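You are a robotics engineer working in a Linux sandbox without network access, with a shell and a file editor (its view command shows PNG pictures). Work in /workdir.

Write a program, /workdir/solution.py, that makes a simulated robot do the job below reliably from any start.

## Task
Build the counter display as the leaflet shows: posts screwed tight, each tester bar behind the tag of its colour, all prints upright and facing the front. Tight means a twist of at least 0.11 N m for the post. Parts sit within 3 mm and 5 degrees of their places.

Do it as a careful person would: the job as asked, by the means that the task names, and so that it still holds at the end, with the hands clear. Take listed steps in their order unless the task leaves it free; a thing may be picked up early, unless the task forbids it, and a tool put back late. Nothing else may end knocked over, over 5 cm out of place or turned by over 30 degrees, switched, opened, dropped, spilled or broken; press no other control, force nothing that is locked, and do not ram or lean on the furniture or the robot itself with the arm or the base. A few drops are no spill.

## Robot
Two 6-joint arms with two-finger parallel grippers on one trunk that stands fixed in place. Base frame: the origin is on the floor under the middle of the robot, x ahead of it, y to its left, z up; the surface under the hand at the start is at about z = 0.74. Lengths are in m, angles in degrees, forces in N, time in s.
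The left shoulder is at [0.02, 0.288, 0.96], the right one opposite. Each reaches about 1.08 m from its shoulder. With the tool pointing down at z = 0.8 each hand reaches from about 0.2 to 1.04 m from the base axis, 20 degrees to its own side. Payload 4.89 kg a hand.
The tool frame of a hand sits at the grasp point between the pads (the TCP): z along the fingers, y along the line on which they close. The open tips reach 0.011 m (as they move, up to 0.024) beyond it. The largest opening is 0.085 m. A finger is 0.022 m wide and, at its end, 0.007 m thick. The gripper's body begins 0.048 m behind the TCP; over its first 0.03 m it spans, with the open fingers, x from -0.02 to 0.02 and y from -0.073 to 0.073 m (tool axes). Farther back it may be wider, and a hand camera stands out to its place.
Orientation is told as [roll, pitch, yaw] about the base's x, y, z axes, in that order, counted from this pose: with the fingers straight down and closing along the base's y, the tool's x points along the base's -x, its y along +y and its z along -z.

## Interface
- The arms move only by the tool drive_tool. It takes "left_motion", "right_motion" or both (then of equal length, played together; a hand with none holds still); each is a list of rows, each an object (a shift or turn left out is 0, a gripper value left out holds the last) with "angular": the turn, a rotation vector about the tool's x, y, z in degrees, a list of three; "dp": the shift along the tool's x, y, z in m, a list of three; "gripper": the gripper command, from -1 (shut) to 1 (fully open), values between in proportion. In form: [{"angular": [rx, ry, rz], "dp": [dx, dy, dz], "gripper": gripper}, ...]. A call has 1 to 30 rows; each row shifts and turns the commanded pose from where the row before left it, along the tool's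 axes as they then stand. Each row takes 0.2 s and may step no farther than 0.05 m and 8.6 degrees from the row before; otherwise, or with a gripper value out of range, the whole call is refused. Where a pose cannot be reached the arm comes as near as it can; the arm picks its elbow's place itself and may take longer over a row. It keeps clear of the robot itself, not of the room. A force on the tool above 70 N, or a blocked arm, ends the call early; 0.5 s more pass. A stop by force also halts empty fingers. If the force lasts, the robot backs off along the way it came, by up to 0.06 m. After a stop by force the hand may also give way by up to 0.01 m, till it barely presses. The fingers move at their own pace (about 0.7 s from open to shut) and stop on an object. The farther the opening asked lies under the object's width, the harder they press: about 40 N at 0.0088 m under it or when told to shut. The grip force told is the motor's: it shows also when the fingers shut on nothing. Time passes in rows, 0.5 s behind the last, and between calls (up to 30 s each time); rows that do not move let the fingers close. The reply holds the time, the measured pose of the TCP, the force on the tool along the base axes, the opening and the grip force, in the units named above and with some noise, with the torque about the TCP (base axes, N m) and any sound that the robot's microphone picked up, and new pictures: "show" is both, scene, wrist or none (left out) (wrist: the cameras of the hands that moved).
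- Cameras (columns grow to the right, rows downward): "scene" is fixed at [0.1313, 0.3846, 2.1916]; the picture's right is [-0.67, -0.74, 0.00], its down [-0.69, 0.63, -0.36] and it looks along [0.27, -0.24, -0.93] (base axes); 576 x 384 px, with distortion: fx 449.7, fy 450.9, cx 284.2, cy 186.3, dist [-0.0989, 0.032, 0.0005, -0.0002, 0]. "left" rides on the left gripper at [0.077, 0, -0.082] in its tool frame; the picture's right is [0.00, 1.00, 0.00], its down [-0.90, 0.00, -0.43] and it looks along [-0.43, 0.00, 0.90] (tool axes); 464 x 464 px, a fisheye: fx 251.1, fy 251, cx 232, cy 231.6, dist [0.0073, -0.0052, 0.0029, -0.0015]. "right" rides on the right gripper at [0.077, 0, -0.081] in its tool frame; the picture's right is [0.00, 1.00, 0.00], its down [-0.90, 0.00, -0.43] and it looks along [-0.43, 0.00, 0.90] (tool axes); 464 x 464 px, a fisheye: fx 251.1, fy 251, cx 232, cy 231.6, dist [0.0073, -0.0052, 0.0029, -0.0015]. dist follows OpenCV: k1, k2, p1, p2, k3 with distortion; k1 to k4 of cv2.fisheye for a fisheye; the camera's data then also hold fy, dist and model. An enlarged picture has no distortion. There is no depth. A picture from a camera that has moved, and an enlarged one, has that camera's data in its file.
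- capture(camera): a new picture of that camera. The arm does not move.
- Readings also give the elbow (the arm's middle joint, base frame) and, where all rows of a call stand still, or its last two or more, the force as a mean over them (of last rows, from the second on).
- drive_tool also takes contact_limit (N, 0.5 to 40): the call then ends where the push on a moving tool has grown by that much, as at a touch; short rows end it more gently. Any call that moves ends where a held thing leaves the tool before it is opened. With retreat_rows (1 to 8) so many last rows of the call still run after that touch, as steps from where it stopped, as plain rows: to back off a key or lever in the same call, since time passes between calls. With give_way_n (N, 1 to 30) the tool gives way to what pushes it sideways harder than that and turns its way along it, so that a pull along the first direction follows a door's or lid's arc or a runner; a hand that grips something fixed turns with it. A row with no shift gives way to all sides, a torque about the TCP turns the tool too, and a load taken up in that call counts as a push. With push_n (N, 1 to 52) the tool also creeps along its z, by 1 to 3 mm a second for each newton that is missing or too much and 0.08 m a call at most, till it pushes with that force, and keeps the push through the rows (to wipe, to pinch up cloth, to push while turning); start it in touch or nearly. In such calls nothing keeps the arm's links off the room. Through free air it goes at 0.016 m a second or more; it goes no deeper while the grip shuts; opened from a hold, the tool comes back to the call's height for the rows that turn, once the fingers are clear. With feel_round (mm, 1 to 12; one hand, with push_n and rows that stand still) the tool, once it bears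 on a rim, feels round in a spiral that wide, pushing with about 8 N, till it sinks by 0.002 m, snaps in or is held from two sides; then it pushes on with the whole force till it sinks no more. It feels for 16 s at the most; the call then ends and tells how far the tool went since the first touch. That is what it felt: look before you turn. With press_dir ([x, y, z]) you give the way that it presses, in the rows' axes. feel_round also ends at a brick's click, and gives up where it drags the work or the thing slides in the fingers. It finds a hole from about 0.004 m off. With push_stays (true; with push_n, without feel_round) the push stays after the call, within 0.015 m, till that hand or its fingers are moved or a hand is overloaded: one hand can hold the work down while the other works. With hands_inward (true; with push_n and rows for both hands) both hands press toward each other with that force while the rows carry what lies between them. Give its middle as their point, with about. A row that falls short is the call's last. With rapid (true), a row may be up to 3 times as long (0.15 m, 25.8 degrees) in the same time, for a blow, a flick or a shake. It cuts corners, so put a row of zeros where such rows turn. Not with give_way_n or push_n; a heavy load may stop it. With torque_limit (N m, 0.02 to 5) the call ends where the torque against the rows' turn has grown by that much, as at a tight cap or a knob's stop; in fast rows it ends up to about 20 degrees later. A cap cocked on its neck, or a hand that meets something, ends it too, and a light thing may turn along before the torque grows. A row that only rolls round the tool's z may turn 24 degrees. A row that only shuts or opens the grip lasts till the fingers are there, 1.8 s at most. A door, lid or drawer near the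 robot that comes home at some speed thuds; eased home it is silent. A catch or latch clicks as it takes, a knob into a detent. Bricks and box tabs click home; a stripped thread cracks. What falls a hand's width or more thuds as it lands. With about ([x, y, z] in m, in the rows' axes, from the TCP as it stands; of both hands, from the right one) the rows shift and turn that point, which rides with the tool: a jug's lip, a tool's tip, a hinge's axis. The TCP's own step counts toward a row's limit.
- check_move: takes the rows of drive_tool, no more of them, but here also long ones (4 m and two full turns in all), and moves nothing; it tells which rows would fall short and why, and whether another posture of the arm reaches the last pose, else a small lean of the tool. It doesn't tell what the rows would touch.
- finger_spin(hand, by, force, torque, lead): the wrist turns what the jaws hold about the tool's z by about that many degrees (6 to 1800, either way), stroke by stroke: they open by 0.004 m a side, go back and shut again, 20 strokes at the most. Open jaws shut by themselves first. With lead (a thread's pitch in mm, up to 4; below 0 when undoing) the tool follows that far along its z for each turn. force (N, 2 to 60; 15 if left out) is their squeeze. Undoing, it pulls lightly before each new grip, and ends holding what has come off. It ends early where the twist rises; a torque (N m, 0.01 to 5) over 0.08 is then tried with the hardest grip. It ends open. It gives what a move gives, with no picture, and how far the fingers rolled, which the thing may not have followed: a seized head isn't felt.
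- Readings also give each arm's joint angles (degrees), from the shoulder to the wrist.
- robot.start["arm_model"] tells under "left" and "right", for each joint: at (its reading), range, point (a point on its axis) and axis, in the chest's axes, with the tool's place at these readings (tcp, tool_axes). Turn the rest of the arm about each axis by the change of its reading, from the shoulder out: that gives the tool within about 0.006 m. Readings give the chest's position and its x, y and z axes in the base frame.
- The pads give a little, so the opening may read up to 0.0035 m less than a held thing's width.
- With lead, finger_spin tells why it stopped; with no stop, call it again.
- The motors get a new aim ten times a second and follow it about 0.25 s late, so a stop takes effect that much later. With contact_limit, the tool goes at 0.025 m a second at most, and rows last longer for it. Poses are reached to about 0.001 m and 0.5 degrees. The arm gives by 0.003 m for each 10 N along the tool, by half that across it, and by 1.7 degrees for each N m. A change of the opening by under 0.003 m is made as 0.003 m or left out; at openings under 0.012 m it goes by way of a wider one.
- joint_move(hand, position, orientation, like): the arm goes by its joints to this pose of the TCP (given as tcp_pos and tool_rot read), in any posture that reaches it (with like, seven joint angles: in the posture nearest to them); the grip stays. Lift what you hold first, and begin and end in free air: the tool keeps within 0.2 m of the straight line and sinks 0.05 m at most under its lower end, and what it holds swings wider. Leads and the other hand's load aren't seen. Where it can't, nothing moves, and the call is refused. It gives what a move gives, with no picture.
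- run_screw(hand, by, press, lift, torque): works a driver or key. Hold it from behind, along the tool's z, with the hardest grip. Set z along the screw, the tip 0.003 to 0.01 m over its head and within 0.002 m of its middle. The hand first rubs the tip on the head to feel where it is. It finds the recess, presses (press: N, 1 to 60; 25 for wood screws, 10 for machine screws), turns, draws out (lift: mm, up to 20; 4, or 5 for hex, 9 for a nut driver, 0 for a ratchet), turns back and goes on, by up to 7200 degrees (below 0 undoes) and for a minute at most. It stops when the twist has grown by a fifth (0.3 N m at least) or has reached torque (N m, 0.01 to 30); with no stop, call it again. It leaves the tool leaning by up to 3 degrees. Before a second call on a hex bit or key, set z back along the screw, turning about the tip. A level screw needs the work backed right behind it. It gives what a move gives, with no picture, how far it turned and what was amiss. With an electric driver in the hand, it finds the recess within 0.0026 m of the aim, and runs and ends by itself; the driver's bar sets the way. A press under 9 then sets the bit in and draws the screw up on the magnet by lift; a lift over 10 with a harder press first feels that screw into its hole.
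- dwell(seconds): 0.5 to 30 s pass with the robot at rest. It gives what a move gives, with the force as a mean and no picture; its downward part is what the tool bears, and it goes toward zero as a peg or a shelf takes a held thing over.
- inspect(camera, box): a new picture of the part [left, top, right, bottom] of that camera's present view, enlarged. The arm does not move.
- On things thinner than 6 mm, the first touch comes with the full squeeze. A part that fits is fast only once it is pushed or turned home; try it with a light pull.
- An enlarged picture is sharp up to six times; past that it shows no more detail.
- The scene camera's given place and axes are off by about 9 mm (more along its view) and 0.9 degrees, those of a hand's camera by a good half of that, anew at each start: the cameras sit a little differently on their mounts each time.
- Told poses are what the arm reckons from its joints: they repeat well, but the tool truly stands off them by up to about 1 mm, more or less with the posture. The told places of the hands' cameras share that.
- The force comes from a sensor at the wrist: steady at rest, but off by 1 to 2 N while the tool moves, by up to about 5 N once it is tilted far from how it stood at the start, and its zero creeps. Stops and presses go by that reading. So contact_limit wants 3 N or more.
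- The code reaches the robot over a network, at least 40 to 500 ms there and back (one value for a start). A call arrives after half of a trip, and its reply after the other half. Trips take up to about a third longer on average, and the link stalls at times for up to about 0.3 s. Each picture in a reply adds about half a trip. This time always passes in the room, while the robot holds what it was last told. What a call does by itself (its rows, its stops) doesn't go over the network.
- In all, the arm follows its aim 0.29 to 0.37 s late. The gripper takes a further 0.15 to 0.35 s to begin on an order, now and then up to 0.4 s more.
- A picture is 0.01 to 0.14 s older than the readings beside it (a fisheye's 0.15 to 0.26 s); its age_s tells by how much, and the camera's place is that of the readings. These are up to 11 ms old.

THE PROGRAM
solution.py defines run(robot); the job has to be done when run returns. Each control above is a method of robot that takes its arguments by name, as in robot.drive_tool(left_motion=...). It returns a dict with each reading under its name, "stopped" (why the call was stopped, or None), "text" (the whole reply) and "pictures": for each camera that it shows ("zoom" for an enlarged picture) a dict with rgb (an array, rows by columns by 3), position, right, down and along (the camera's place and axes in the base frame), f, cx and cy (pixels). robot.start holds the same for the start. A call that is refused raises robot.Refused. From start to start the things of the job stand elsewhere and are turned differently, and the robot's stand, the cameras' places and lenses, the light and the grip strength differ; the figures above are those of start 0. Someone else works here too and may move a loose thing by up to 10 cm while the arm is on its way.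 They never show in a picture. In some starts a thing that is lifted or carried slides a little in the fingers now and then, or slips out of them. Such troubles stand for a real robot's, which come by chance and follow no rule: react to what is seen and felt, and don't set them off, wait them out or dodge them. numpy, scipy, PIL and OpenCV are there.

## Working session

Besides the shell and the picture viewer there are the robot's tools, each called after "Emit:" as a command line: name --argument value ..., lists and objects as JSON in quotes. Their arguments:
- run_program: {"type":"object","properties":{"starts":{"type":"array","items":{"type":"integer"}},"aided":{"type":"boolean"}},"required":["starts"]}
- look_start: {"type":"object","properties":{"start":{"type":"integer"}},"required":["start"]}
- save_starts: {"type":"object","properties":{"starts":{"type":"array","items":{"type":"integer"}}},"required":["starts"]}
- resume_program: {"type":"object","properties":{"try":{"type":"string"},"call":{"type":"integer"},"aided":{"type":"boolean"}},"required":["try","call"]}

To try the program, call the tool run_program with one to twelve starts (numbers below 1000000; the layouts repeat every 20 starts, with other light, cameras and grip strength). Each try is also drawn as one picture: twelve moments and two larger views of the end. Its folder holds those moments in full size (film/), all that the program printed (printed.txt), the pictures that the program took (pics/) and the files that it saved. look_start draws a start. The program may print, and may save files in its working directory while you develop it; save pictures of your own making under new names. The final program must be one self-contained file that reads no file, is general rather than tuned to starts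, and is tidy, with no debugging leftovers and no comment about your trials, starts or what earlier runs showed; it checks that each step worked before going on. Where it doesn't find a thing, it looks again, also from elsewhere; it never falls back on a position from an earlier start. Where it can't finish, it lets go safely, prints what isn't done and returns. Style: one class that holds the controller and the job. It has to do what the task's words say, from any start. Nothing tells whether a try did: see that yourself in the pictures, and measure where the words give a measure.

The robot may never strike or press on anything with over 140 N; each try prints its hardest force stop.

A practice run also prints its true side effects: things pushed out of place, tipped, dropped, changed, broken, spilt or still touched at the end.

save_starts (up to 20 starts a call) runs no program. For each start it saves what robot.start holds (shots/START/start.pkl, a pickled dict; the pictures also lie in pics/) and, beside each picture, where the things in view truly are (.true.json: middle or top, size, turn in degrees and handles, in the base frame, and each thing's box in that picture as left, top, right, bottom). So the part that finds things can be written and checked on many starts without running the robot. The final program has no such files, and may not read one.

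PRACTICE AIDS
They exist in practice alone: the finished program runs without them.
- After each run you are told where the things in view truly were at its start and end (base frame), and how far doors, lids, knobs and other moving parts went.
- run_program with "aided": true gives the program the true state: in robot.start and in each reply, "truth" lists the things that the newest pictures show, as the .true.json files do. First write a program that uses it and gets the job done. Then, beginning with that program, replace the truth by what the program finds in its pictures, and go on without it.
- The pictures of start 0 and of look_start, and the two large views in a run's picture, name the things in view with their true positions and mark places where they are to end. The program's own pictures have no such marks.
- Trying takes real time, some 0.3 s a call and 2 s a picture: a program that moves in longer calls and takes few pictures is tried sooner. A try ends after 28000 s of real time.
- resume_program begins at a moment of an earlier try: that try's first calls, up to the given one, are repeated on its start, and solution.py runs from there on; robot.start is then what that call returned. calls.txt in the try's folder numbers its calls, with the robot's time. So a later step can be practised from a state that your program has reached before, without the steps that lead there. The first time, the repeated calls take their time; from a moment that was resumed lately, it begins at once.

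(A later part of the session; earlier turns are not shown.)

```bash
cd /workdir; cat src/e_find.py src/e_trace.py; cat tmp/t79.py
```

```text
    # ------------------------------------------------------------------ finding things

    def rests(self, part, astray):
        """The part's poses at rest: upright or, astray, any way up; one that has gone missing also on top of a rack."""
        poses = frame(turn=np.array([0 * Z] + LYING[part.kind] * astray) * DEG)
        poses[:, 2, 3] = self.table - carry(poses, part.shape.corners)[..., 2].min(1)
        levels = [0] if part.kind == "base" else [0.004 if astray else 0.009] + [0.02] * (part.pose is not None)
        return np.concatenate([frame(level * Z) @ poses for level in levels])

    def corners_of(self, area, height=0.02):
        return np.array(list(itertools.product(area[:2], area[2:], [self.table + height])))

    def look_over(self, area, count, height=0.02, facing=()):
        """Pictures of a stretch (x and y range) at a height over the table, taken by the nearer free hand."""
        points = self.corners_of(area, height)
        nearer = "left" if points[:, 1].mean() > 0 else "right"
        hand = OTHER[nearer] if self.held[nearer] else nearer
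        self.grip(hand, 0.085)
        views = self.viewpoints(hand, points, 0.2 + 0.4 * np.ptp(points, axis=0).max(), count, facing)
        self.keep("over", views, area=area)  #DEV
        return views

    def seen_as(self, part):
        """What is fitted to the pictures for a part: the base counts as one with the frame built on it."""
        self.built.pose = self.base.pose
        return self.built if part is self.base else part

    def pick_out(self, part, views, area):
        """Finds the part in pictures of an area: by its fellows, in any stand or astray. Tells whether it is there."""
        model, best, examined = self.seen_as(part), None, []
        for way, bonus in (("row", 0.3), ("stand", 0.06), ("astray", 0)) if views else ():
            if (way, part.kind) == ("stand", "header") or best and best.worth > SURE:
                continue
            (pose, score), closer = self.search(model, views, area, way), views
            if way != "row" or score: self.log("  search %s %s %.2f" % (part.name, way, score), self.brief(part, pose))  #DEV
            if score + bonus / 3 < MAYBE or any(norm(self.middle(model, pose) - spot) < 0.004 for spot in examined):
                continue
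            examined.append(self.middle(model, pose))
            if way == "astray" or score < max(SURE - bonus, SEEN):
                where = square(self.middle(model, pose), 0.01 + model.shape.size / 3)
                faces = [pose[:3, 0], -pose[:3, 0]] if part.kind == "header" else []
                closer = self.look_over(where, 2, facing=faces) or views
                pose, score = self.search(model, closer, where, way)
                self.log("  closer %s %.2f" % (part.name, score), self.brief(part, pose))  #DEV
            if score > MAYBE and score + bonus > (best.worth if best else FOUND):
                best = Record(pose=pose, worth=score + bonus, views=closer, upright=pose[2, 2] > 0.9)
        if best:
            self.put(part, best.pose @ frame(turn=np.pi * Z * (part.kind in PRINTS and best.pose[0, 0] < 0)))
            part.lost, part.before, part.odds = False, None, np.array([0, -0.6, -1, -1]) * best.upright
            part.askew = tilt(best.pose) > 8 * DEG
            if not best.upright:
                self.read_print(part, best.views)
        return not part.lost

    def put(self, part, pose):
        """Notes a part's pose, a loose one's no lower than the table; what has been placed on it goes along."""
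        if part.carrier and not part.placed:
            lowest = (carry(pose, part.shape.point)[:, 2] - part.shape.radius).min()
            pose = frame(max(self.table - MM - lowest, 0) * Z) @ pose
        for other in self.things:
            if other.placed and other.carrier is part:
                self.put(other, pose @ (other.seat if other.kind == "shelf" else inverse(part.pose) @ other.pose))
        part.pose = pose

    def find_base(self):
        """Finds the base, and by it how both cameras sit and where the room ends."""
        base, area = self.base, np.array([0.3, 1.0, -0.4, 0.5])
        self.unseen = [below(self.table + 0.22)]
        views = list(self.first_view.values())
        for shift in (0, 0.1, -0.1, 0.2, None):
            pose, score = max((self.search(base, [view], area, "stand") for view in views),
                              key=lambda fit: fit[1], default=(None, 0))
            self.log("  base %.2f" % score, self.brief(base, pose))  #DEV
            if score > SURE:
                break
            if shift is None:
                raise RuntimeError("the base is nowhere to be seen")
            views = self.look_over(np.array([0.4, 0.9, shift - 0.2, shift + 0.3]), 1)
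        base.pose, base.lost, origin = pose, False, frame(pose[:3, 3])
        self.wall = origin[1, 3] + KEEP_OUT[0][2] * MM
        keep_out, unseen = boxes_of(KEEP_OUT), boxes_of(UNSEEN)
        self.room[1:] = [(origin @ keep_out[0], keep_out[1])]
        self.unseen = [(origin @ unseen[0], unseen[1])]
        for hand in SIDE:
            for attempt in range(4):
                if self.calibrate(hand, 4 + attempt):
                    break
                self.locate(base)
            else:
                raise RuntimeError(f"the {hand} camera doesn't show the base clearly")

    def sweep(self, parts, first):
        """Looks for these parts zone by zone: at first each only where it is likely, else everywhere."""
        for zone, kinds in ZONES:
            missing = [p for p in parts if p.lost and (p.kind in kinds or not first)]
            if missing:
                area = np.multiply(zone, MM) + np.repeat(self.base.pose[:2, 3], 2)
                views = self.look_over(area, 3 if first else 4)
                for part in sorted(missing, key=lambda p: -p.shape.size):
                    self.pick_out(part, views, area)

    def survey(self):
        """Finds all the parts."""
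        for first in (True, False):
            self.sweep(self.things[1:], first)
        racked = [(p.pose, *boxes_of([RACKS[p.kind]])) for p in self.things if p.kind in RACKS and not p.lost]
        self.unseen, self.racks = [], [(pose @ box, half) for pose, box, half in racked if pose[2, 2] > 0.9]

    def locate(self, part):
        """Finds a part again that isn't where it was, first nearby and then all over the table."""
        part.lost, unseen = True, self.unseen
        shape, middle = self.seen_as(part).shape, self.middle(self.base if part.pose is None else part)
        top = self.table + np.ptp(shape.corners[:, 2]) + 0.01
        self.unseen = unseen + [boxes_of([(*square(middle, 0.1 + shape.size / 2), 0, top)], 1)]
        try:
            if part.before and self.trace(part):
                return
            for reach in (0.12, 0.2):
                views = self.look_over(square(middle, reach + shape.size / 6), 3)
                if self.pick_out(part, views, square(middle, reach)):
                    return
            if self.DROP: raise RuntimeError("nowhere")  #DEV
            if part is not self.base:
                self.sweep([part], False)
        finally:
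            self.unseen = unseen
        if part.lost:
            raise RuntimeError(f"the {part.name} is nowhere to be seen")

    def close_views(self, hand, points):
        """A wide picture and one enlarged on those of the points that lie nearest to the tool's axis."""
        tool = self.tool(hand)
        local = np.clip(carry(inverse(tool), points), (-0.06, -0.045, 0), (0.055, 0.045, 1))
        return [self.photograph(hand), self.photograph(hand, carry(tool, local))]

    def follow(self, part, views):
        """Updates the pose of a part at rest from close pictures; tells whether they show it."""
        model, loose = self.seen_as(part), (part.askew or part.kind in ("header", "shelf")) and not part.placed
        pose, score = self.settle(model, part.pose, self.sights(views, model), 3, 1.5, 1.3, 1 if loose else 0.2)
        found = score > (MAYBE if loose and part.askew else SEEN)
        self.log("  follow %s %.2f" % (part.name, score), self.change(part, part.pose, pose), self.error(part, pose))  #DEV
        if found:
            self.put(part, pose)
        return found

    def follow_hold(self, part, views):
        """Updates how the part sits between the pads; tells whether the pictures show it there."""
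        tool = views[-1].tool
        near = np.array([1.5 * MM, 0.8 * MM, 1.5 * MM, 0.4 * DEG, 1.5 * DEG, 0.4 * DEG])
        sinks = [sink * MM for sink in (3, 6, 9, 13, 17, 21, 25, 29) if sink * MM < 0.2 * part.shape.size]
        pose, score = self.refine(part, tool @ part.hold, self.sights(views, part), tool @ frame(0.015 * Z),
                                  near, near * (2, 1, 2, 1, 4, 1), sinks)
        self.log("  hold %s %.2f" % (part.name, score), self.change(part, part.pose, pose), self.error(part, pose))  #DEV
        if score > MAYBE:
            part.pose, part.hold = pose, inverse(tool) @ pose
        return score > MAYBE

    # ------------------------------------------------------------------ tracing a part that has fallen

    def watch(self, part):
        """Takes overviews of the part's way to its place, to compare with if it should fall."""
        ends = np.array([self.middle(part), self.middle(part, self.place(part))])[:, :2]
        area = np.ravel([ends.min(0) - 0.13, ends.max(0) + 0.13], "F")
        part.before = Record(pose=part.pose, area=area, views=self.look_over(area, 3))
        for view in part.before.views:
            del view.edge_distance, view.rgb

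    def look_again(self, before):
        """Takes the same overviews anew."""
        views = []
        for view in before.views:
            self.park(OTHER[view.hand])
            self.grip(view.hand, 0.085)
            self.travel(view.hand, view.tool)
            views.append(self.photograph(view.hand, self.corners_of(before.area)))
        return views

    def novelty(self, old, new):
        """How much each pixel of a picture differs from an older one, from 0 to 1."""
        rays = new.rays @ new.camera[:3, :3].T
        floor = new.camera[:3, 3] + rays * (new.camera[2, 3] - self.table) / np.maximum(-rays[..., 2:], 0.3)
        warp = cv2.resize(np.float32(project(old, floor)[0]), new.hues.shape[1::-1])
        then, around = cv2.remap(old.hues, warp, None, cv2.INTER_LINEAR), np.ones((3, 3))
        then += np.median(new.hues - then, axis=(0, 1))
        excess = (new.hues - np.clip(new.hues, cv2.erode(then, around), cv2.dilate(then, around))) / (0.05, 0.05, 0.22)
        return 1 - np.exp(-(excess ** 2).sum(2))

    def unmoved(self, part, views):
        """Whether the overviews are as before where the part stood then."""
        changes = []
        for old, sight in zip(part.before.views, self.sights(views, part)):
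            _, at, _, free = self.sample(sight, carry(part.before.pose, part.shape.spot))
            changes.extend(self.novelty(old, sight[0])[at][free])
        self.log("  unmoved", len(changes), np.mean(changes).round(2))  #DEV
        return len(changes) > 50 and np.mean(changes) < 0.2

    def new_space(self, part, views):
        """The first of a block of cells over the table, and how surely each holds something new; NaN where unseen."""
        low, high = part.before.area[::2] - 0.15, part.before.area[1::2] + 0.15
        origin, counts = np.append(low, self.table + CELL / 2), np.int32(np.append(high - low, 0.33) / CELL)
        layer = origin + CELL * np.moveaxis(np.indices((1, *counts[1:])), 0, -1)[0]
        least, seen = np.ones(counts, np.float32), np.zeros(counts, np.uint8)
        for old, sight in zip(part.before.views, self.sights(views, part)):
            vacated = np.zeros(old.hues.shape[:2], np.uint8)
            for corners in carry(part.before.pose, part.shape.corners).reshape(-1, 8, 3):
                cv2.fillConvexPoly(vacated, cv2.convexHull(np.int32(project(sight[0], corners)[0].round())), 1)
            image = np.where(cv2.dilate(vacated, np.ones((7, 7))), np.nan, self.novelty(old, sight[0]))
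            for i in range(counts[0]):
                _, at, _, free = self.sample(sight, layer + i * CELL * X)
                novelty = np.where(free, image[at], np.nan)
                least[i], seen[i] = np.fmin(least[i], novelty), seen[i] + np.isfinite(novelty)
        return origin, np.where((seen > 1) | (least < 0.3), least, np.nan)

    def filling(self, part, origin, space, lump):
        """Poses, turned any way, in which the part fills a lump of the new space."""
        shape, pick = part.shape, self.random.integers
        space = np.pad(ndimage.maximum_filter(np.nan_to_num(space, nan=0.5), 2), 1)
        probes = np.concatenate([shape.spot[:20], shape.point[:20]])

        def fill(poses, step=1):
            index = np.clip((carry(poses, probes[::step]) - origin) / CELL + 2, 0, np.array(space.shape) - 1)
            return space[tuple(np.moveaxis(index.astype(int), -1, 0))].mean(1)

        def scatter(turns):
            poses = turns[pick(len(turns), size=100000)]
            anchors = carry(poses, shape.spot[pick(len(shape.spot), size=(len(poses), 1))])[:, 0]
            poses[:, :3, 3] = lump[pick(len(lump), size=len(poses))] - anchors
            return best_of(poses, 7000, lambda some: fill(some, 4))

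        level = combined(yaws(90), frame(turn=np.array([0 * Z, 90 * X, -90 * X, 90 * Y, -90 * Y, 180 * Y]) * DEG))
        middle, result = frame(shape.middle), []
        for turns in (level, frame(turn=Rotation.random(20000, random_state=self.random).as_rotvec())):
            poses = best_of(np.concatenate([scatter(turns) for _ in range(6)]), 6000, fill)
            for spread in (0.005, 0.003):
                shifts, twists = self.random.normal(size=(2, 12, len(poses), 3)) * spread
                twists *= 0 if turns is level else 2 / shape.size
                tried = poses @ middle @ frame(shifts, twists) @ inverse(middle)
                poses = tried[np.argmax([fill(some) for some in tried], axis=0), np.arange(len(poses))]
                result.append(poses)
        return np.concatenate(result), fill

    def upset(self, part, pose):
        """From 0 to 1, how far a pose is turned from the part's last known one."""
        kept = (pose[:3, :3] * part.pose[:3, :3]).sum(0)
        return (1 - kept[2]) / 2 if part.kind == "post" else (3 - kept.sum()) / 4

    def fit_lump(self, part, views, origin, space, lump):
        """The part's best pose in a lump of the new space, and its score."""
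        sights, (poses, fill) = self.sights(views, part), self.filling(part, origin, space, lump)
        boxes, half = joined(self.placed_boxes([thing for thing in self.built.members if thing is not part]))
        poses = poses[point_gaps(carry(poses, part.shape.middle[None])[:, 0], boxes, half - 0.003) > 0]
        lean, fits = min(0.008 / part.shape.size / DEG, 6), []
        for pose in self.shortlist(part, poses, sights, 3, lean):
            for flipped in self.flips(part, pose):
                fit, score = self.settle(part, flipped, sights, 1.5, lean / 2, 1.5, lean / 2)
                fits.append((fit, score * (0.5 + 0.5 * fill(fit[None])[0]) - self.doubt(part, fit)))
        inertia = 0.12 if part.kind == "shelf" else 0.05
        return max(fits, key=lambda fit: fit[1] - inertia * self.upset(part, fit[0]), default=(None, 0))

    def lumps(self, part, origin, space):
        """The likeliest lumps of new space, as their cells: large, resting on something and near the fall."""
        solid = space > 0.6
        labels = ndimage.label(ndimage.maximum_filter(solid, 4))[0] * solid
        least = 20 + 0.05 * np.prod(2 * part.shape.boxes[1] / CELL, axis=1).sum()
        large = np.flatnonzero(np.bincount(labels[solid]) > least)
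        lumps = [origin + CELL * np.argwhere(labels == label) for label in large]
        lumps = [lump for lump in lumps if point_gaps(lump[::3], *self.obstacles(part)).min() < 0.025]
        lumps.sort(key=lambda lump: np.linalg.norm((lump.mean(0) - self.middle(part))[:2]) / 0.12 - np.log(len(lump)))
        return lumps[:3]

    def trace(self, part):
        """Finds the part, however it lies, where the overviews have changed. Tells whether it is there."""
        overviews, unseen, best = self.look_again(part.before), self.unseen, (None, MAYBE, [])
        self.keep("before", part.before.views, part=part.name, pose=part.before.pose, area=part.before.area)  #DEV
        self.keep("again", overviews, part=part.name)  #DEV
        if self.unmoved(part, overviews):
            part.pose, part.lost = part.before.pose, self.doubt(part, part.before.pose) > 0
            return not part.lost
        origin, space = self.new_space(part, overviews)
        lumps = self.lumps(part, origin, space)
        self.unseen = [boxes_of([np.ravel([lump.min(0), lump.max(0)], "F")], 1) for lump in lumps]
        for lump in lumps:
            middle = (lump.min(0) + lump.max(0)) / 2
            views = self.look_over(square(middle, 0.02 + part.shape.size / 2), 4, middle[2] - self.table)
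            pose, score = self.fit_lump(part, views or overviews, origin, space, lump)
            self.log("  trace %s %.2f" % (part.name, score), len(lump), self.brief(part, pose), self.error(part, pose))  #DEV
            best = max(best, (pose, score, views), key=lambda fit: fit[1])
            if best[1] > SEEN:
                break
        self.unseen = unseen
        if best[0] is not None:
            part.odds = np.array([-0.3 * self.upset(part, pose) for pose in self.flips(part, best[0])])
            part.lost, part.askew = False, True
            self.put(part, best[0])
            self.read_print(part, best[2])
        return not part.lost
from dev import *
run,a,c=sys.argv[1],float(sys.argv[2]),float(sys.argv[3])
R=records(run); ims=[]
for r in R:
    if a<=r['clock']<=c and (len(sys.argv)<5 or r['name'] in sys.argv[4]):
        print(r['name'],r['clock'],len(r['views']))
        for v in r['views']:
            im=v['picture']['rgb'][::-1,::-1,::-1]; im=np.clip(im*(190/np.percentile(im,97)),0,255).astype(np.uint8); ims.append(cv2.resize(im,(400,400)))
tile(ims[:8],4)
```

```bash
cd /workdir; cat src/d_fit.py
```

```text
    # ------------------------------------------------------------------ fitting shapes to pictures

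    def likeness(self, view, colour):
        """How much each pixel looks like this colour, from 0 to 1."""
        if colour not in view.likeness:
            near, far, slack, dark, light = COLOURS[colour]
            (red, blue, tone), run = cv2.split(view.hues), np.float32(far) - np.float32(near)
            red, blue = red - near[0], blue - near[1]
            share = np.clip((red * run[0] + blue * run[1]) / (run @ run), 0, 1)
            miss = ((red - share * run[0]) ** 2 + (blue - share * run[1]) ** 2) / slack ** 2
            view.likeness[colour] = np.exp(-0.5 * (miss + ((tone - np.clip(tone, dark, light)) / 0.2) ** 2))
        return view.likeness[colour]

    def others(self, part, *ignored):
        """Boxes of the things whose places are known, but for this one, its members and those named."""
        skipped = [id(thing) for thing in (part, *part.members, *ignored)]
        return self.placed_boxes([thing for thing in self.things if id(thing) not in skipped])

    def sights(self, views, part):
        """The views, each with a coarse map of how far it sees before the gripper or a thing other than the part."""
        result = []
        for view in views:
            held, (poses, half) = self.held[view.hand], gripper_boxes(view.width)
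            known = self.others(part, held)
            if held and held is not part:
                known.append(self.load(held, view.tool @ held.hold))
            eye, rays = view.camera[:3, 3], view.rays @ view.camera[:3, :3].T
            depth = np.float32(9 * (view.rays[..., 2] > np.cos(61 * DEG)))
            for pose, size in zip(*joined(known + [(view.tool @ poses[:-1], half[:-1])])):
                away, reach = np.linalg.norm(pose[:3, 3] - eye), np.linalg.norm(size)
                near = rays @ (pose[:3, 3] - eye) > (np.sqrt(away ** 2 - reach ** 2) if away > reach else -1)
                depth[near] = np.minimum(depth[near], ray_box(eye, rays[near], pose, size))
            result.append((view, cv2.erode(depth, np.ones((2, 2)), anchor=(0, 0))))
        return result

    def sample(self, sight, points):
        """Pixels of points, their rows and columns, their distances, and which are in free view."""
        view, depth = sight
        pixels, distance = project(view, points)
        column, row = np.moveaxis(np.clip(pixels + 0.5, 0, view.limit).astype(int), -1, 0)
        inside = ((pixels > 3) & (pixels < view.limit - 3)).all(-1)
        return pixels, (row, column), distance, inside & (depth[row >> 2, column >> 2] > distance - 0.003)

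    def unhidden(self, shape, pose, eye):
        """Which of a shape's edge samples the shape's other pieces don't hide."""
        points = outline(shape, pose, eye)[0]
        free = np.ones(len(points), bool)
        for index, (box, half) in enumerate(zip(*shape.boxes)):
            hidden = ray_box(points, unit(eye - points), pose @ box, half - 0.3 * MM) < np.inf
            free &= ~hidden | (shape.owner == index)
        return free

    def colour_fit(self, part, poses, sights, chosen=slice(None)):
        """For each pose, how well the part's faces show their colours."""
        shape, poses, match, seen = part.shape, np.float32(poses), 0, 0
        spots = carry(poses, shape.spot[chosen])
        facing = carry(poses * np.float32([1, 1, 1, 0]), shape.facing[chosen])
        for sight in sights:
            view = sight[0]
            _, at, distance, free = self.sample(sight, spots)
            weight = free * np.maximum((facing @ np.float32(view.camera[:3, 3]) - dot(spots, facing)) / distance, 0)
            for colour in set(shape.colour[chosen]):
                image = self.likeness(view, part.colour if colour == "own" else colour)
                match = match + (weight * (shape.colour[chosen] == colour) * image[at]).sum(1)
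            seen = seen + weight.sum(1)
        return match / (seen + 0.01 * len(spots[0]))

    def rate(self, part, poses, sights, blur, count=None, like=None, coloured=True):
        """For each pose, from 0 to 1, how well the pictures show the part there, give or take the blur.

        Where all poses are like a given one, hidden edges don't count, and those of a rare direction count more.
        """
        shape, poses, blur, edge, seen, halo, rims = part.shape, np.float32(poses), float(blur), 0, 0, 0, 1e-6
        for sight in sights:
            view, eye = sight[0], sight[0].camera[:3, 3]
            points, along, out, shows, rim = outline(shape, poses, eye, count)
            pixels, at, distance, free = self.sample(sight, points)
            if like is not None:
                free &= self.unhidden(shape, like, eye)[:count]
            run = project(view, points + MM * along)[0] - pixels
            direction = np.round(np.arctan2(run[..., 0], -run[..., 1]) * (8 / np.pi)).astype(int) & 7
            scale = view.focal[0] / distance
            weight = (shows & free) * np.minimum(norm(run) / (MM * scale), 1) * (np.float32(rim) + 1) / 2
            if like is not None:
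                alike = np.cos((np.arange(8)[:, None] - direction[0]) * np.pi / 8) ** 8
                crowd = np.bincount(direction[0], weight[0], 8) @ alike
                rarity = 1 / (crowd + 0.1 * weight[0].sum() + 1)
                weight *= np.float32(rarity * weight[0].sum() / (weight[0] @ rarity + 1e-9))
            miss = view.edge_distance[(direction, *at)] / np.maximum(blur * scale, 1.2)
            edge, seen = edge + (weight * np.exp(-0.5 * miss ** 2)).sum(1), seen + weight.sum(1)
            beside = self.sample(sight, points + (0.003 + blur) * out)[1]
            weight = weight * (rim & (shape.owner[:count] >= 0))
            halo = halo + (weight * (1 - self.likeness(view, part.colour or shape.colour[0])[beside])).sum(1)
            rims = rims + weight.sum(1)
        edge = edge / (seen + 0.025 * len(sights) * min(points.shape[1], 400))
        if not coloured:
            return 0.75 * edge
        colour = self.colour_fit(part, poses, sights, slice(count))
        self.terms = edge, colour, halo / rims, seen / points.shape[1] / len(sights)  #DEV
        return edge * (0.3 + 0.7 * np.sqrt(colour)) * (0.7 + 0.3 * halo / rims)

    def varied(self, pose, pivot, changes):
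        """The pose, shifted and turned by rows of six numbers along and about the pivot's axes."""
        return pivot @ frame(changes[..., :3], changes[..., 3:]) @ inverse(pivot) @ pose

    def climb(self, part, pose, sights, pivot, spread, rounds=5):
        """The best pose round the given one, by random samples that draw ever closer together."""
        best, spread = np.zeros((1, 6)), np.array(spread, float)
        blur = max(spread[:3].max(), spread[3:].max() * part.shape.size / 3) / 2
        for _ in range(rounds):
            tried = best[self.random.integers(len(best), size=250)] + self.random.normal(size=(250, 6)) * spread
            tried = np.vstack([best, tried])
            scores = self.rate(part, self.varied(pose, pivot, tried), sights, min(blur, 0.005), 140,
                               self.varied(pose, pivot, best[0]))
            best = tried[np.argsort(-scores)[:8]]
            spread, blur = spread * 0.55, blur * 0.6
        return self.varied(pose, pivot, best[0])

    def edge_matches(self, shape, pose, sight, reach):
        """Points of the shape, the picture's edges within so many pixels of them, and the edges' normals."""
        view, eye = sight[0], sight[0].camera[:3, 3]
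        points, along, _, shows, _ = outline(shape, pose, eye)
        pixels, _, distance, free = self.sample(sight, points)
        run = project(view, points + MM * along)[0] - pixels
        keep = (shows & free & self.unhidden(shape, pose, eye)
                & (np.linalg.norm(run, axis=1) > 0.3 * MM * view.focal[0] / distance))
        points, pixels, run = points[keep], pixels[keep], unit(run[keep])
        normal = run[:, ::-1] * (1, -1)
        if not keep.any():
            return np.zeros((0, 3)), pixels, normal
        steps = np.arange(-reach - 1, reach + 1.1, 0.5)
        lines = [np.float32((pixels + k * run)[:, None] + steps[:, None] * normal[:, None]) for k in (-1.5, 0, 1.5)]
        profile = np.mean([cv2.remap(view.rgb, line, None, cv2.INTER_CUBIC) for line in lines], axis=0)
        slope = np.linalg.norm(profile[:, 2:] - profile[:, :-2], axis=2)
        before, here, after = slope[:, :-2], slope[:, 1:-1], slope[:, 2:]
        peaks = (here >= before) & (here > after) & (here > view.faint * (profile.mean((1, 2))[:, None] + 25))
        best = np.arange(len(points)), (np.sqrt(here) * peaks * np.exp(-(steps[2:-2] / reach) ** 2)).argmax(1)
        bend = np.minimum(before - 2 * here + after, -1e-6)
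        offset = steps[2:-2][best[1]] + 0.25 * (before - after)[best] / bend[best]
        found = peaks[best]
        return carry(inverse(pose), points[found]), (pixels + offset[:, None] * normal)[found], normal[found]

    def solve(self, misses, start):
        """Robust least squares of misses in pixels, each unknown being expected at 0 give or take 1."""
        x = np.array(start, float)
        for _ in range(4):
            miss = misses(x)
            slopes = np.stack([(misses(x + step) - miss) / 0.01 for step in 0.01 * np.eye(len(x))], 1)
            weighted = slopes.T / (1 + (miss / 0.6) ** 2)
            x -= np.linalg.solve(weighted @ slopes + np.eye(len(x)), weighted @ miss + x)
        return x

    def polish(self, part, pose, sights, pivot, spread, reaches=(3, 2, 2)):
        """The pose, expected within the spread of the given one, that puts the edges on the pictures' own."""
        x = np.zeros(6)
        for reach in reaches:
            matches = [self.edge_matches(part.shape, self.varied(pose, pivot, x * spread), s, reach) for s in sights]

            def misses(x):
                moved = self.varied(pose, pivot, x * spread)
                return np.concatenate([edge_misses(view, moved, *match) for (view, _), match in zip(sights, matches)])

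            x = self.solve(misses, x)
        return self.varied(pose, pivot, x * spread)

    def score(self, part, pose, sights, coloured=True):
        return self.rate(part, pose[None], sights, 0.5 * MM, None, pose, coloured)[0]

    def middle(self, part, pose=None):
        return carry(part.pose if pose is None else pose, part.shape.middle[None])[0]

    def refine(self, part, pose, sights, pivot, near, far, sinks=()):
        """The pose and its score: the farther from the given one, the better it has to fit. Sinking costs least."""
        starts = [pose] + [self.climb(part, pose, sights, pivot, far * np.repeat([1, turn], 3)) for turn in (0, 1)]
        starts += [self.climb(part, frame(-sink * Z) @ pose, sights, pivot, near / 2, 3) for sink in sinks]
        fits = [self.polish(part, start, sights, pivot, near) for start in starts]

        def worth(fit):
            shift = (self.middle(part, fit) - self.middle(part, pose)) / MM
            sunk = max(-shift[2], 0) * bool(sinks)
            aside = np.linalg.norm(shift + sunk * Z)
            return (self.score(part, fit, sights, False) - 0.04 * aside ** 2 / (4 + aside) - 0.002 * sunk
                    - 0.007 * min(sunk, 3) - 0.75 * np.linalg.norm(difference(pose, fit)[1]))

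        best = max(fits, key=worth)
        return best, self.score(part, best, sights)

    def settle(self, part, pose, sights, shift, turn, lift=1.0, lean=0.2):
        """Refines the pose of a part at rest, known to so many millimetres and degrees; gives its score too."""
        pivot = frame(carry(pose, part.shape.middle[None] * (1, 1, 0))[0])
        far = np.array([shift * MM, shift * MM, lift * MM, lean * DEG, lean * DEG, turn * DEG])
        return self.refine(part, pose, sights, pivot, np.minimum(far, np.repeat([0.002, 1.5 * DEG], 3)), far)

    def guesses(self, part, sights, area, rest):
        """Poses on a grid over the area, turned every way, where the pictures show the part's colour."""
        shape = part.shape
        pitch = 0.003 if shape.size < 0.1 else 0.005
        grid = np.stack(np.meshgrid(np.arange(*area[:2], pitch), np.arange(*area[2:], pitch), [0]), -1).reshape(-1, 3)
        rest = frame(-self.middle(part, rest) * (1, 1, 0)) @ rest
        spots = carry(rest, shape.spot)
        radius = np.linalg.norm(spots[:, :2], axis=1)
        core = spots[radius < radius.min() + 0.012][:10]
        alike, seen = 0, 0.5
        for sight in sights:
            _, at, distance, free = self.sample(sight, grid[:, None] + core)
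            image = np.max([self.likeness(sight[0], part.colour or colour) for colour in set(shape.colour)], axis=0)
            span = int(shape.size * sight[0].focal[0] / np.median(distance)) + 1
            image = cv2.dilate(image, np.ones((5, 5))) * (1 - 0.7 * cv2.blur(image, (span, span)))
            alike, seen = alike + (image[at] * free).sum(1), seen + free.sum(1)
        places = grid[np.argsort(-alike / seen)[:min(3000, (alike / seen > 0.2).sum() + 1)]]
        turns = 1 if radius.max() < 0.012 else int(shape.size * 180) + 12
        return combined(frame(places), yaws(turns) @ rest)

    def shortlist(self, part, poses, sights, lift, lean, allowed=lambda poses: poses):
        """Out of many rough poses, the three different ones that fit best when improved by so much lift and lean."""
        poses = best_of(poses, 6000, lambda some: self.rate(part, some, sights, 0.004, 30))
        poses = allowed(best_of(poses, 3000, lambda some: self.rate(part, some, sights, 0.003, 90)))
        spread, found = [0.003, 0.003, lift * MM, lean * DEG, lean * DEG, 0.008 / part.shape.size], []
        while len(poses) and len(found) < 10:
            pose = self.climb(part, poses[0], sights, frame(self.middle(part, poses[0])), spread, 3)
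            found.append((pose, self.rate(part, pose[None], sights, 1.5 * MM, like=pose)[0]))
            poses = poses[self.apart(part, poses, poses[0]) > 0.012]
        return [pose for pose, _ in sorted(found, key=lambda entry: -entry[1])[:3]]

    def flips(self, part, pose):
        """The pose, and the part in the same spot but half round each of its axes."""
        middle = frame(part.shape.middle)
        return pose @ middle @ frame(turn=np.pi * np.array([0 * Z, Z, Y, X])) @ inverse(middle)

    def legibility(self, part, pose, sight):
        """Above 0 if a picture shows the part's print where this pose has it, below 0 if it shows something else."""
        view, total = sight[0], 0
        for x, least, *patches in PRINTS[part.kind]:
            squarely = np.sign(x) * pose[:3, 0] @ unit(view.camera[:3, 3] - self.middle(part, pose))
            tones, share = [], min(3 * squarely - 0.9, 1)
            for ranges in patches:
                grids = [np.mgrid[x:x + 1, y0:y1:9j, z0:z1:6j].reshape(3, -1).T for y0, y1, z0, z1 in ranges]
                _, at, _, free = self.sample(sight, carry(pose, np.vstack(grids) * MM))
                tones.append(np.log(view.rgb[at][free] + 10))
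                share *= free.mean()
            if share > 0.2:
                ink, ground = (np.linalg.norm(tone - np.median(tones[1], axis=0), axis=1) for tone in tones)
                total += 2 * share * ((ink[:, None] > np.maximum(ground, 0.33)).mean() - least)
        return total

    def read_print(self, part, views):
        """Adds what the pictures tell to the odds of each flip; tells whether the part is noted the right way round."""
        if part.kind not in PRINTS:
            return True
        for sight in self.sights(views, part):
            fit = self.settle(part, part.pose, [sight], 1, 1, 1, 1)[0]
            part.odds += [self.legibility(part, pose, sight) for pose in self.flips(part, fit)]
        best = part.odds.argmax()
        self.log("  print", part.name, part.odds.round(2))  #DEV
        part.pose, part.odds = self.flips(part, part.pose)[best], part.odds[np.arange(4) ^ best] - part.odds[best]
        return best == 0

    def miss(self, part):
        """Notes that the part wasn't to be had where it was thought to be."""
        part.doubts += [] if part.lost else [part.pose]
        part.lost = True

    def doubt(self, part, pose):
        """What a fit loses for lying where, and leaning as, the part was sought in vain."""
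        return 0.06 * sum(norm(self.middle(part, pose) - self.middle(part, vain)) < 0.012
                          and abs(tilt(pose) - tilt(vain)) < 6 * DEG for vain in part.doubts)

    def row(self, part):
        """Poses along the row in which the part's fellows stand face to face; none if they don't."""
        loose = [thing for thing in self.things if thing.kind == part.kind and not (thing.lost or thing.placed)]
        fellows = np.reshape([thing.pose for thing in loose], (-1, 4, 4))
        steps = inverse(fellows)[:, None] @ fellows
        in_line = (np.abs(steps[..., 0, 0]) > np.cos(5 * DEG)) & (np.abs(steps[..., 1:3, 3]).max(-1) < 0.007)
        return combined(fellows[in_line.sum(1) > 1], frame(np.arange(-0.12, 0.12, 0.002)[:, None] * X))

    def search(self, part, views, area, way):
        """The best pose and its score for a part in an area (x and y range): in a "row", in a "stand" or "astray"."""
        known, sights, rests = self.others(part), self.sights(views, part), self.rests(part, way == "astray")

        def vacant(poses, slack=0.006):
            if not known or part.kind == "base":
                return poses
            return poses[box_gaps(*self.load(part, poses[:, None]), *joined(known)).min(1) > -slack]

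        if way == "row":
            poses = self.row(part)
        else:
            poses = np.concatenate([self.guesses(part, sights, area, rest) for rest in rests])
        knocked = part.kind in LEANING and bool(part.doubts)
        poses = best_of(poses, 60000 if part.shape.size < 0.1 else 25000,
                        lambda some: self.colour_fit(part, some, sights, slice(14)))
        if knocked:
            poses = combined(poses, frame(turn=np.outer([0, 1, -1], LEANING[part.kind]) * DEG))
        lift = 3 if way == "astray" or part.kind == "base" else 1
        lean, result = 2.5 * (knocked or part.kind in ("header", "shelf")), (None, 0)
        for pose in self.shortlist(part, poses, sights, lift, lean, vacant):
            for flipped in self.flips(part, pose)[:3]:
                if any(flipped[2, :3] @ rest[2, :3] > 0.9 for rest in rests):
                    fit, score = self.settle(part, flipped, sights, 1.5, 1, lift / 2, max(lean, 0.1))
                    score -= self.doubt(part, fit)
                    sunk = part.kind != "base" and carry(fit, part.shape.corners)[:, 2].min() < self.table - 0.007
                    if score > result[1] and len(vacant(fit[None], 0.003)) and not sunk:
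                        result = fit, score
        return result

    def apart(self, part, poses, pose):
        """The farthest that a corner of the part moves between each of the poses and the one."""
        corners = part.shape.corners * ((0, 0, 1) if part.kind == "post" else 1)
        return np.linalg.norm(carry(poses, corners) - carry(pose, corners), axis=-1).max(-1)

    def calibrate(self, hand, count):
        """Finds how the hand's camera really sits, from several views of the base. Tells whether they agree."""
        base, pivot, matches = self.base, frame(self.base.pose[:3, 3]), []
        views = self.viewpoints(hand, carry(base.pose, base.shape.corners), 0.35, count)
        self.keep("calibrate", views)  #DEV
        for sight in self.sights(views, base):
            spreads = [np.repeat([shift * MM, 0.7 * DEG], 3) for shift in (4, 8, 8, 12)]
            fits = [self.climb(base, base.pose, [sight], pivot, spread, 6) for spread in spreads]
            fits = [self.polish(base, fit, [sight], pivot, np.repeat([0.004, 1.5 * DEG], 3)) for fit in fits]
            scores = [self.score(base, fit, [sight]) for fit in fits]
            if max(scores) > FOUND:
                matches.append((sight[0], self.edge_matches(base.shape, fits[np.argmax(scores)], sight, 2)))
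        if len(matches) < 3:
            return False

        def unknowns(x):
            """The camera's mount, the base's pose, and how far the tool stood off its told pose in each view."""
            errors = x[12:].reshape(-1, 6)
            return (self.varied(self.mount[hand], frame(LENS), x[:6] * np.repeat([0.005, 0.6 * DEG], 3)),
                    self.varied(base.pose, pivot, x[6:12] * [0.02, 0.02, 0.005, 0, 0, 3 * DEG]),
                    frame(errors[:, :3] * 0.4 * MM, errors[:, 3:] * 0.05 * DEG))

        def misses(x):
            mount, pose, errors = unknowns(x)
            return np.concatenate([edge_misses(view, pose, *match, self.camera(view, error @ mount))
                                   for error, (view, match) in zip(errors, matches)])

        x = np.zeros(12 + 6 * len(matches))
        for _ in range(4):
            x = self.solve(misses, x)
        self.log("  calibrated", hand, x[:12].round(2), np.median(np.abs(misses(x))).round(3), np.abs(x[12:]).max().round(1), unknowns(x)[1][:3, 3].round(4))  #DEV
        if np.median(np.abs(misses(x))) > 0.45 or np.abs(x[12:]).max() > 5:
            return False
        self.mount[hand], base.pose, _ = unknowns(x)
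        self.table = base.pose[2, 3]
        return True
```

```bash
cd /workdir/tmp; python t79.py 038_start248 1330 1570 "again,over"; sed -n '/def viewpoints/,/^$/p' ../src/c_vision.py; cat ../src/c_vision.py | sed -n 50,90p
```

```text
again 1342.5 3
over 1375.2 4
over 1409.6 4
over 1447.8 4
over 1484.6 3
over 1511.4 2
over 1529.2 3
over 1544.1 2
over 1560.8 2
    def viewpoints(self, hand, points, distance, count, facing=(), views=()):
        """So many pictures of these points from different directions, the first from above or along one of `facing`."""
        self.park(OTHER[hand])
        target = (points.min(0) + points.max(0)) / 2
        poses = downward(12, 15, 28, 40)
        poses[:, :3, 3] = target - poses[:, :3, :3] @ (LENS + distance * unit(Z - 0.15 * X))
        poses = poses[(self.clearance(hand, poses, self.width(hand), self.surroundings(hand)) > 0.025)
                      & (np.abs(self.arm(hand, poses)[1]) < 115 * DEG)]

            camera = self.tool(hand) @ inverse(first.tool) @ self.camera(first, self.mount[hand])
            pixels = project(first, points, camera)[0]
            low, high = np.clip([pixels.min(0) - 12, pixels.max(0) + 12], 0, first.limit)
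            side = max((high - low).max(), 90)
            if side < 260:
                corner = np.clip((low + high - side) / 2, 0, first.limit - side)
                box = [int(v) for v in (*corner, *(corner + side))]
                return self.view_of(hand, self.robot.inspect(camera=hand, box=box)["pictures"]["zoom"])
        return self.view_of(hand, self.robot.capture(camera=hand)["pictures"][hand])

    def viewpoints(self, hand, points, distance, count, facing=(), views=()):
        """So many pictures of these points from different directions, the first from above or along one of `facing`."""
        self.park(OTHER[hand])
        target = (points.min(0) + points.max(0)) / 2
        poses = downward(12, 15, 28, 40)
        poses[:, :3, 3] = target - poses[:, :3, :3] @ (LENS + distance * unit(Z - 0.15 * X))
        poses = poses[(self.clearance(hand, poses, self.width(hand), self.surroundings(hand)) > 0.025)
                      & (np.abs(self.arm(hand, poses)[1]) < 115 * DEG)]

        def turns(pose):
            return Rotation.from_matrix(poses[:, :3, :3] @ pose[:3, :3].T).magnitude()

        views = list(views)
        while len(views) < count and len(poses):
            cost = (2 * np.linalg.norm(poses[:, :3, 3] - self.tool(hand)[:3, 3], axis=1)
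                    + 0.4 * turns(self.tool(hand)) + (3 if views else 8) * (1 + poses[:, 2, 2]))
            if facing:
                cost -= (2 if views else 10) * (poses[:, :3, :3] @ unit(Z - 0.15 * X) @ np.transpose(facing)).max(1)
            if views:
                cost += 9 * np.any([turns(view.tool) < 5 * DEG for view in views], axis=0)
                cost -= np.min([(0.2 + 0.3 * count) * np.minimum(turns(view.tool), 1.3)
                                + 4 * np.minimum(np.linalg.norm(poses[:, :3, 2] - view.tool[:3, 2], axis=1), 0.45)
                                for view in views], axis=0)
            self.travel(hand, *poses[cost.argsort()[:40:5]])
            views.append(self.photograph(hand, points))
        return views
```

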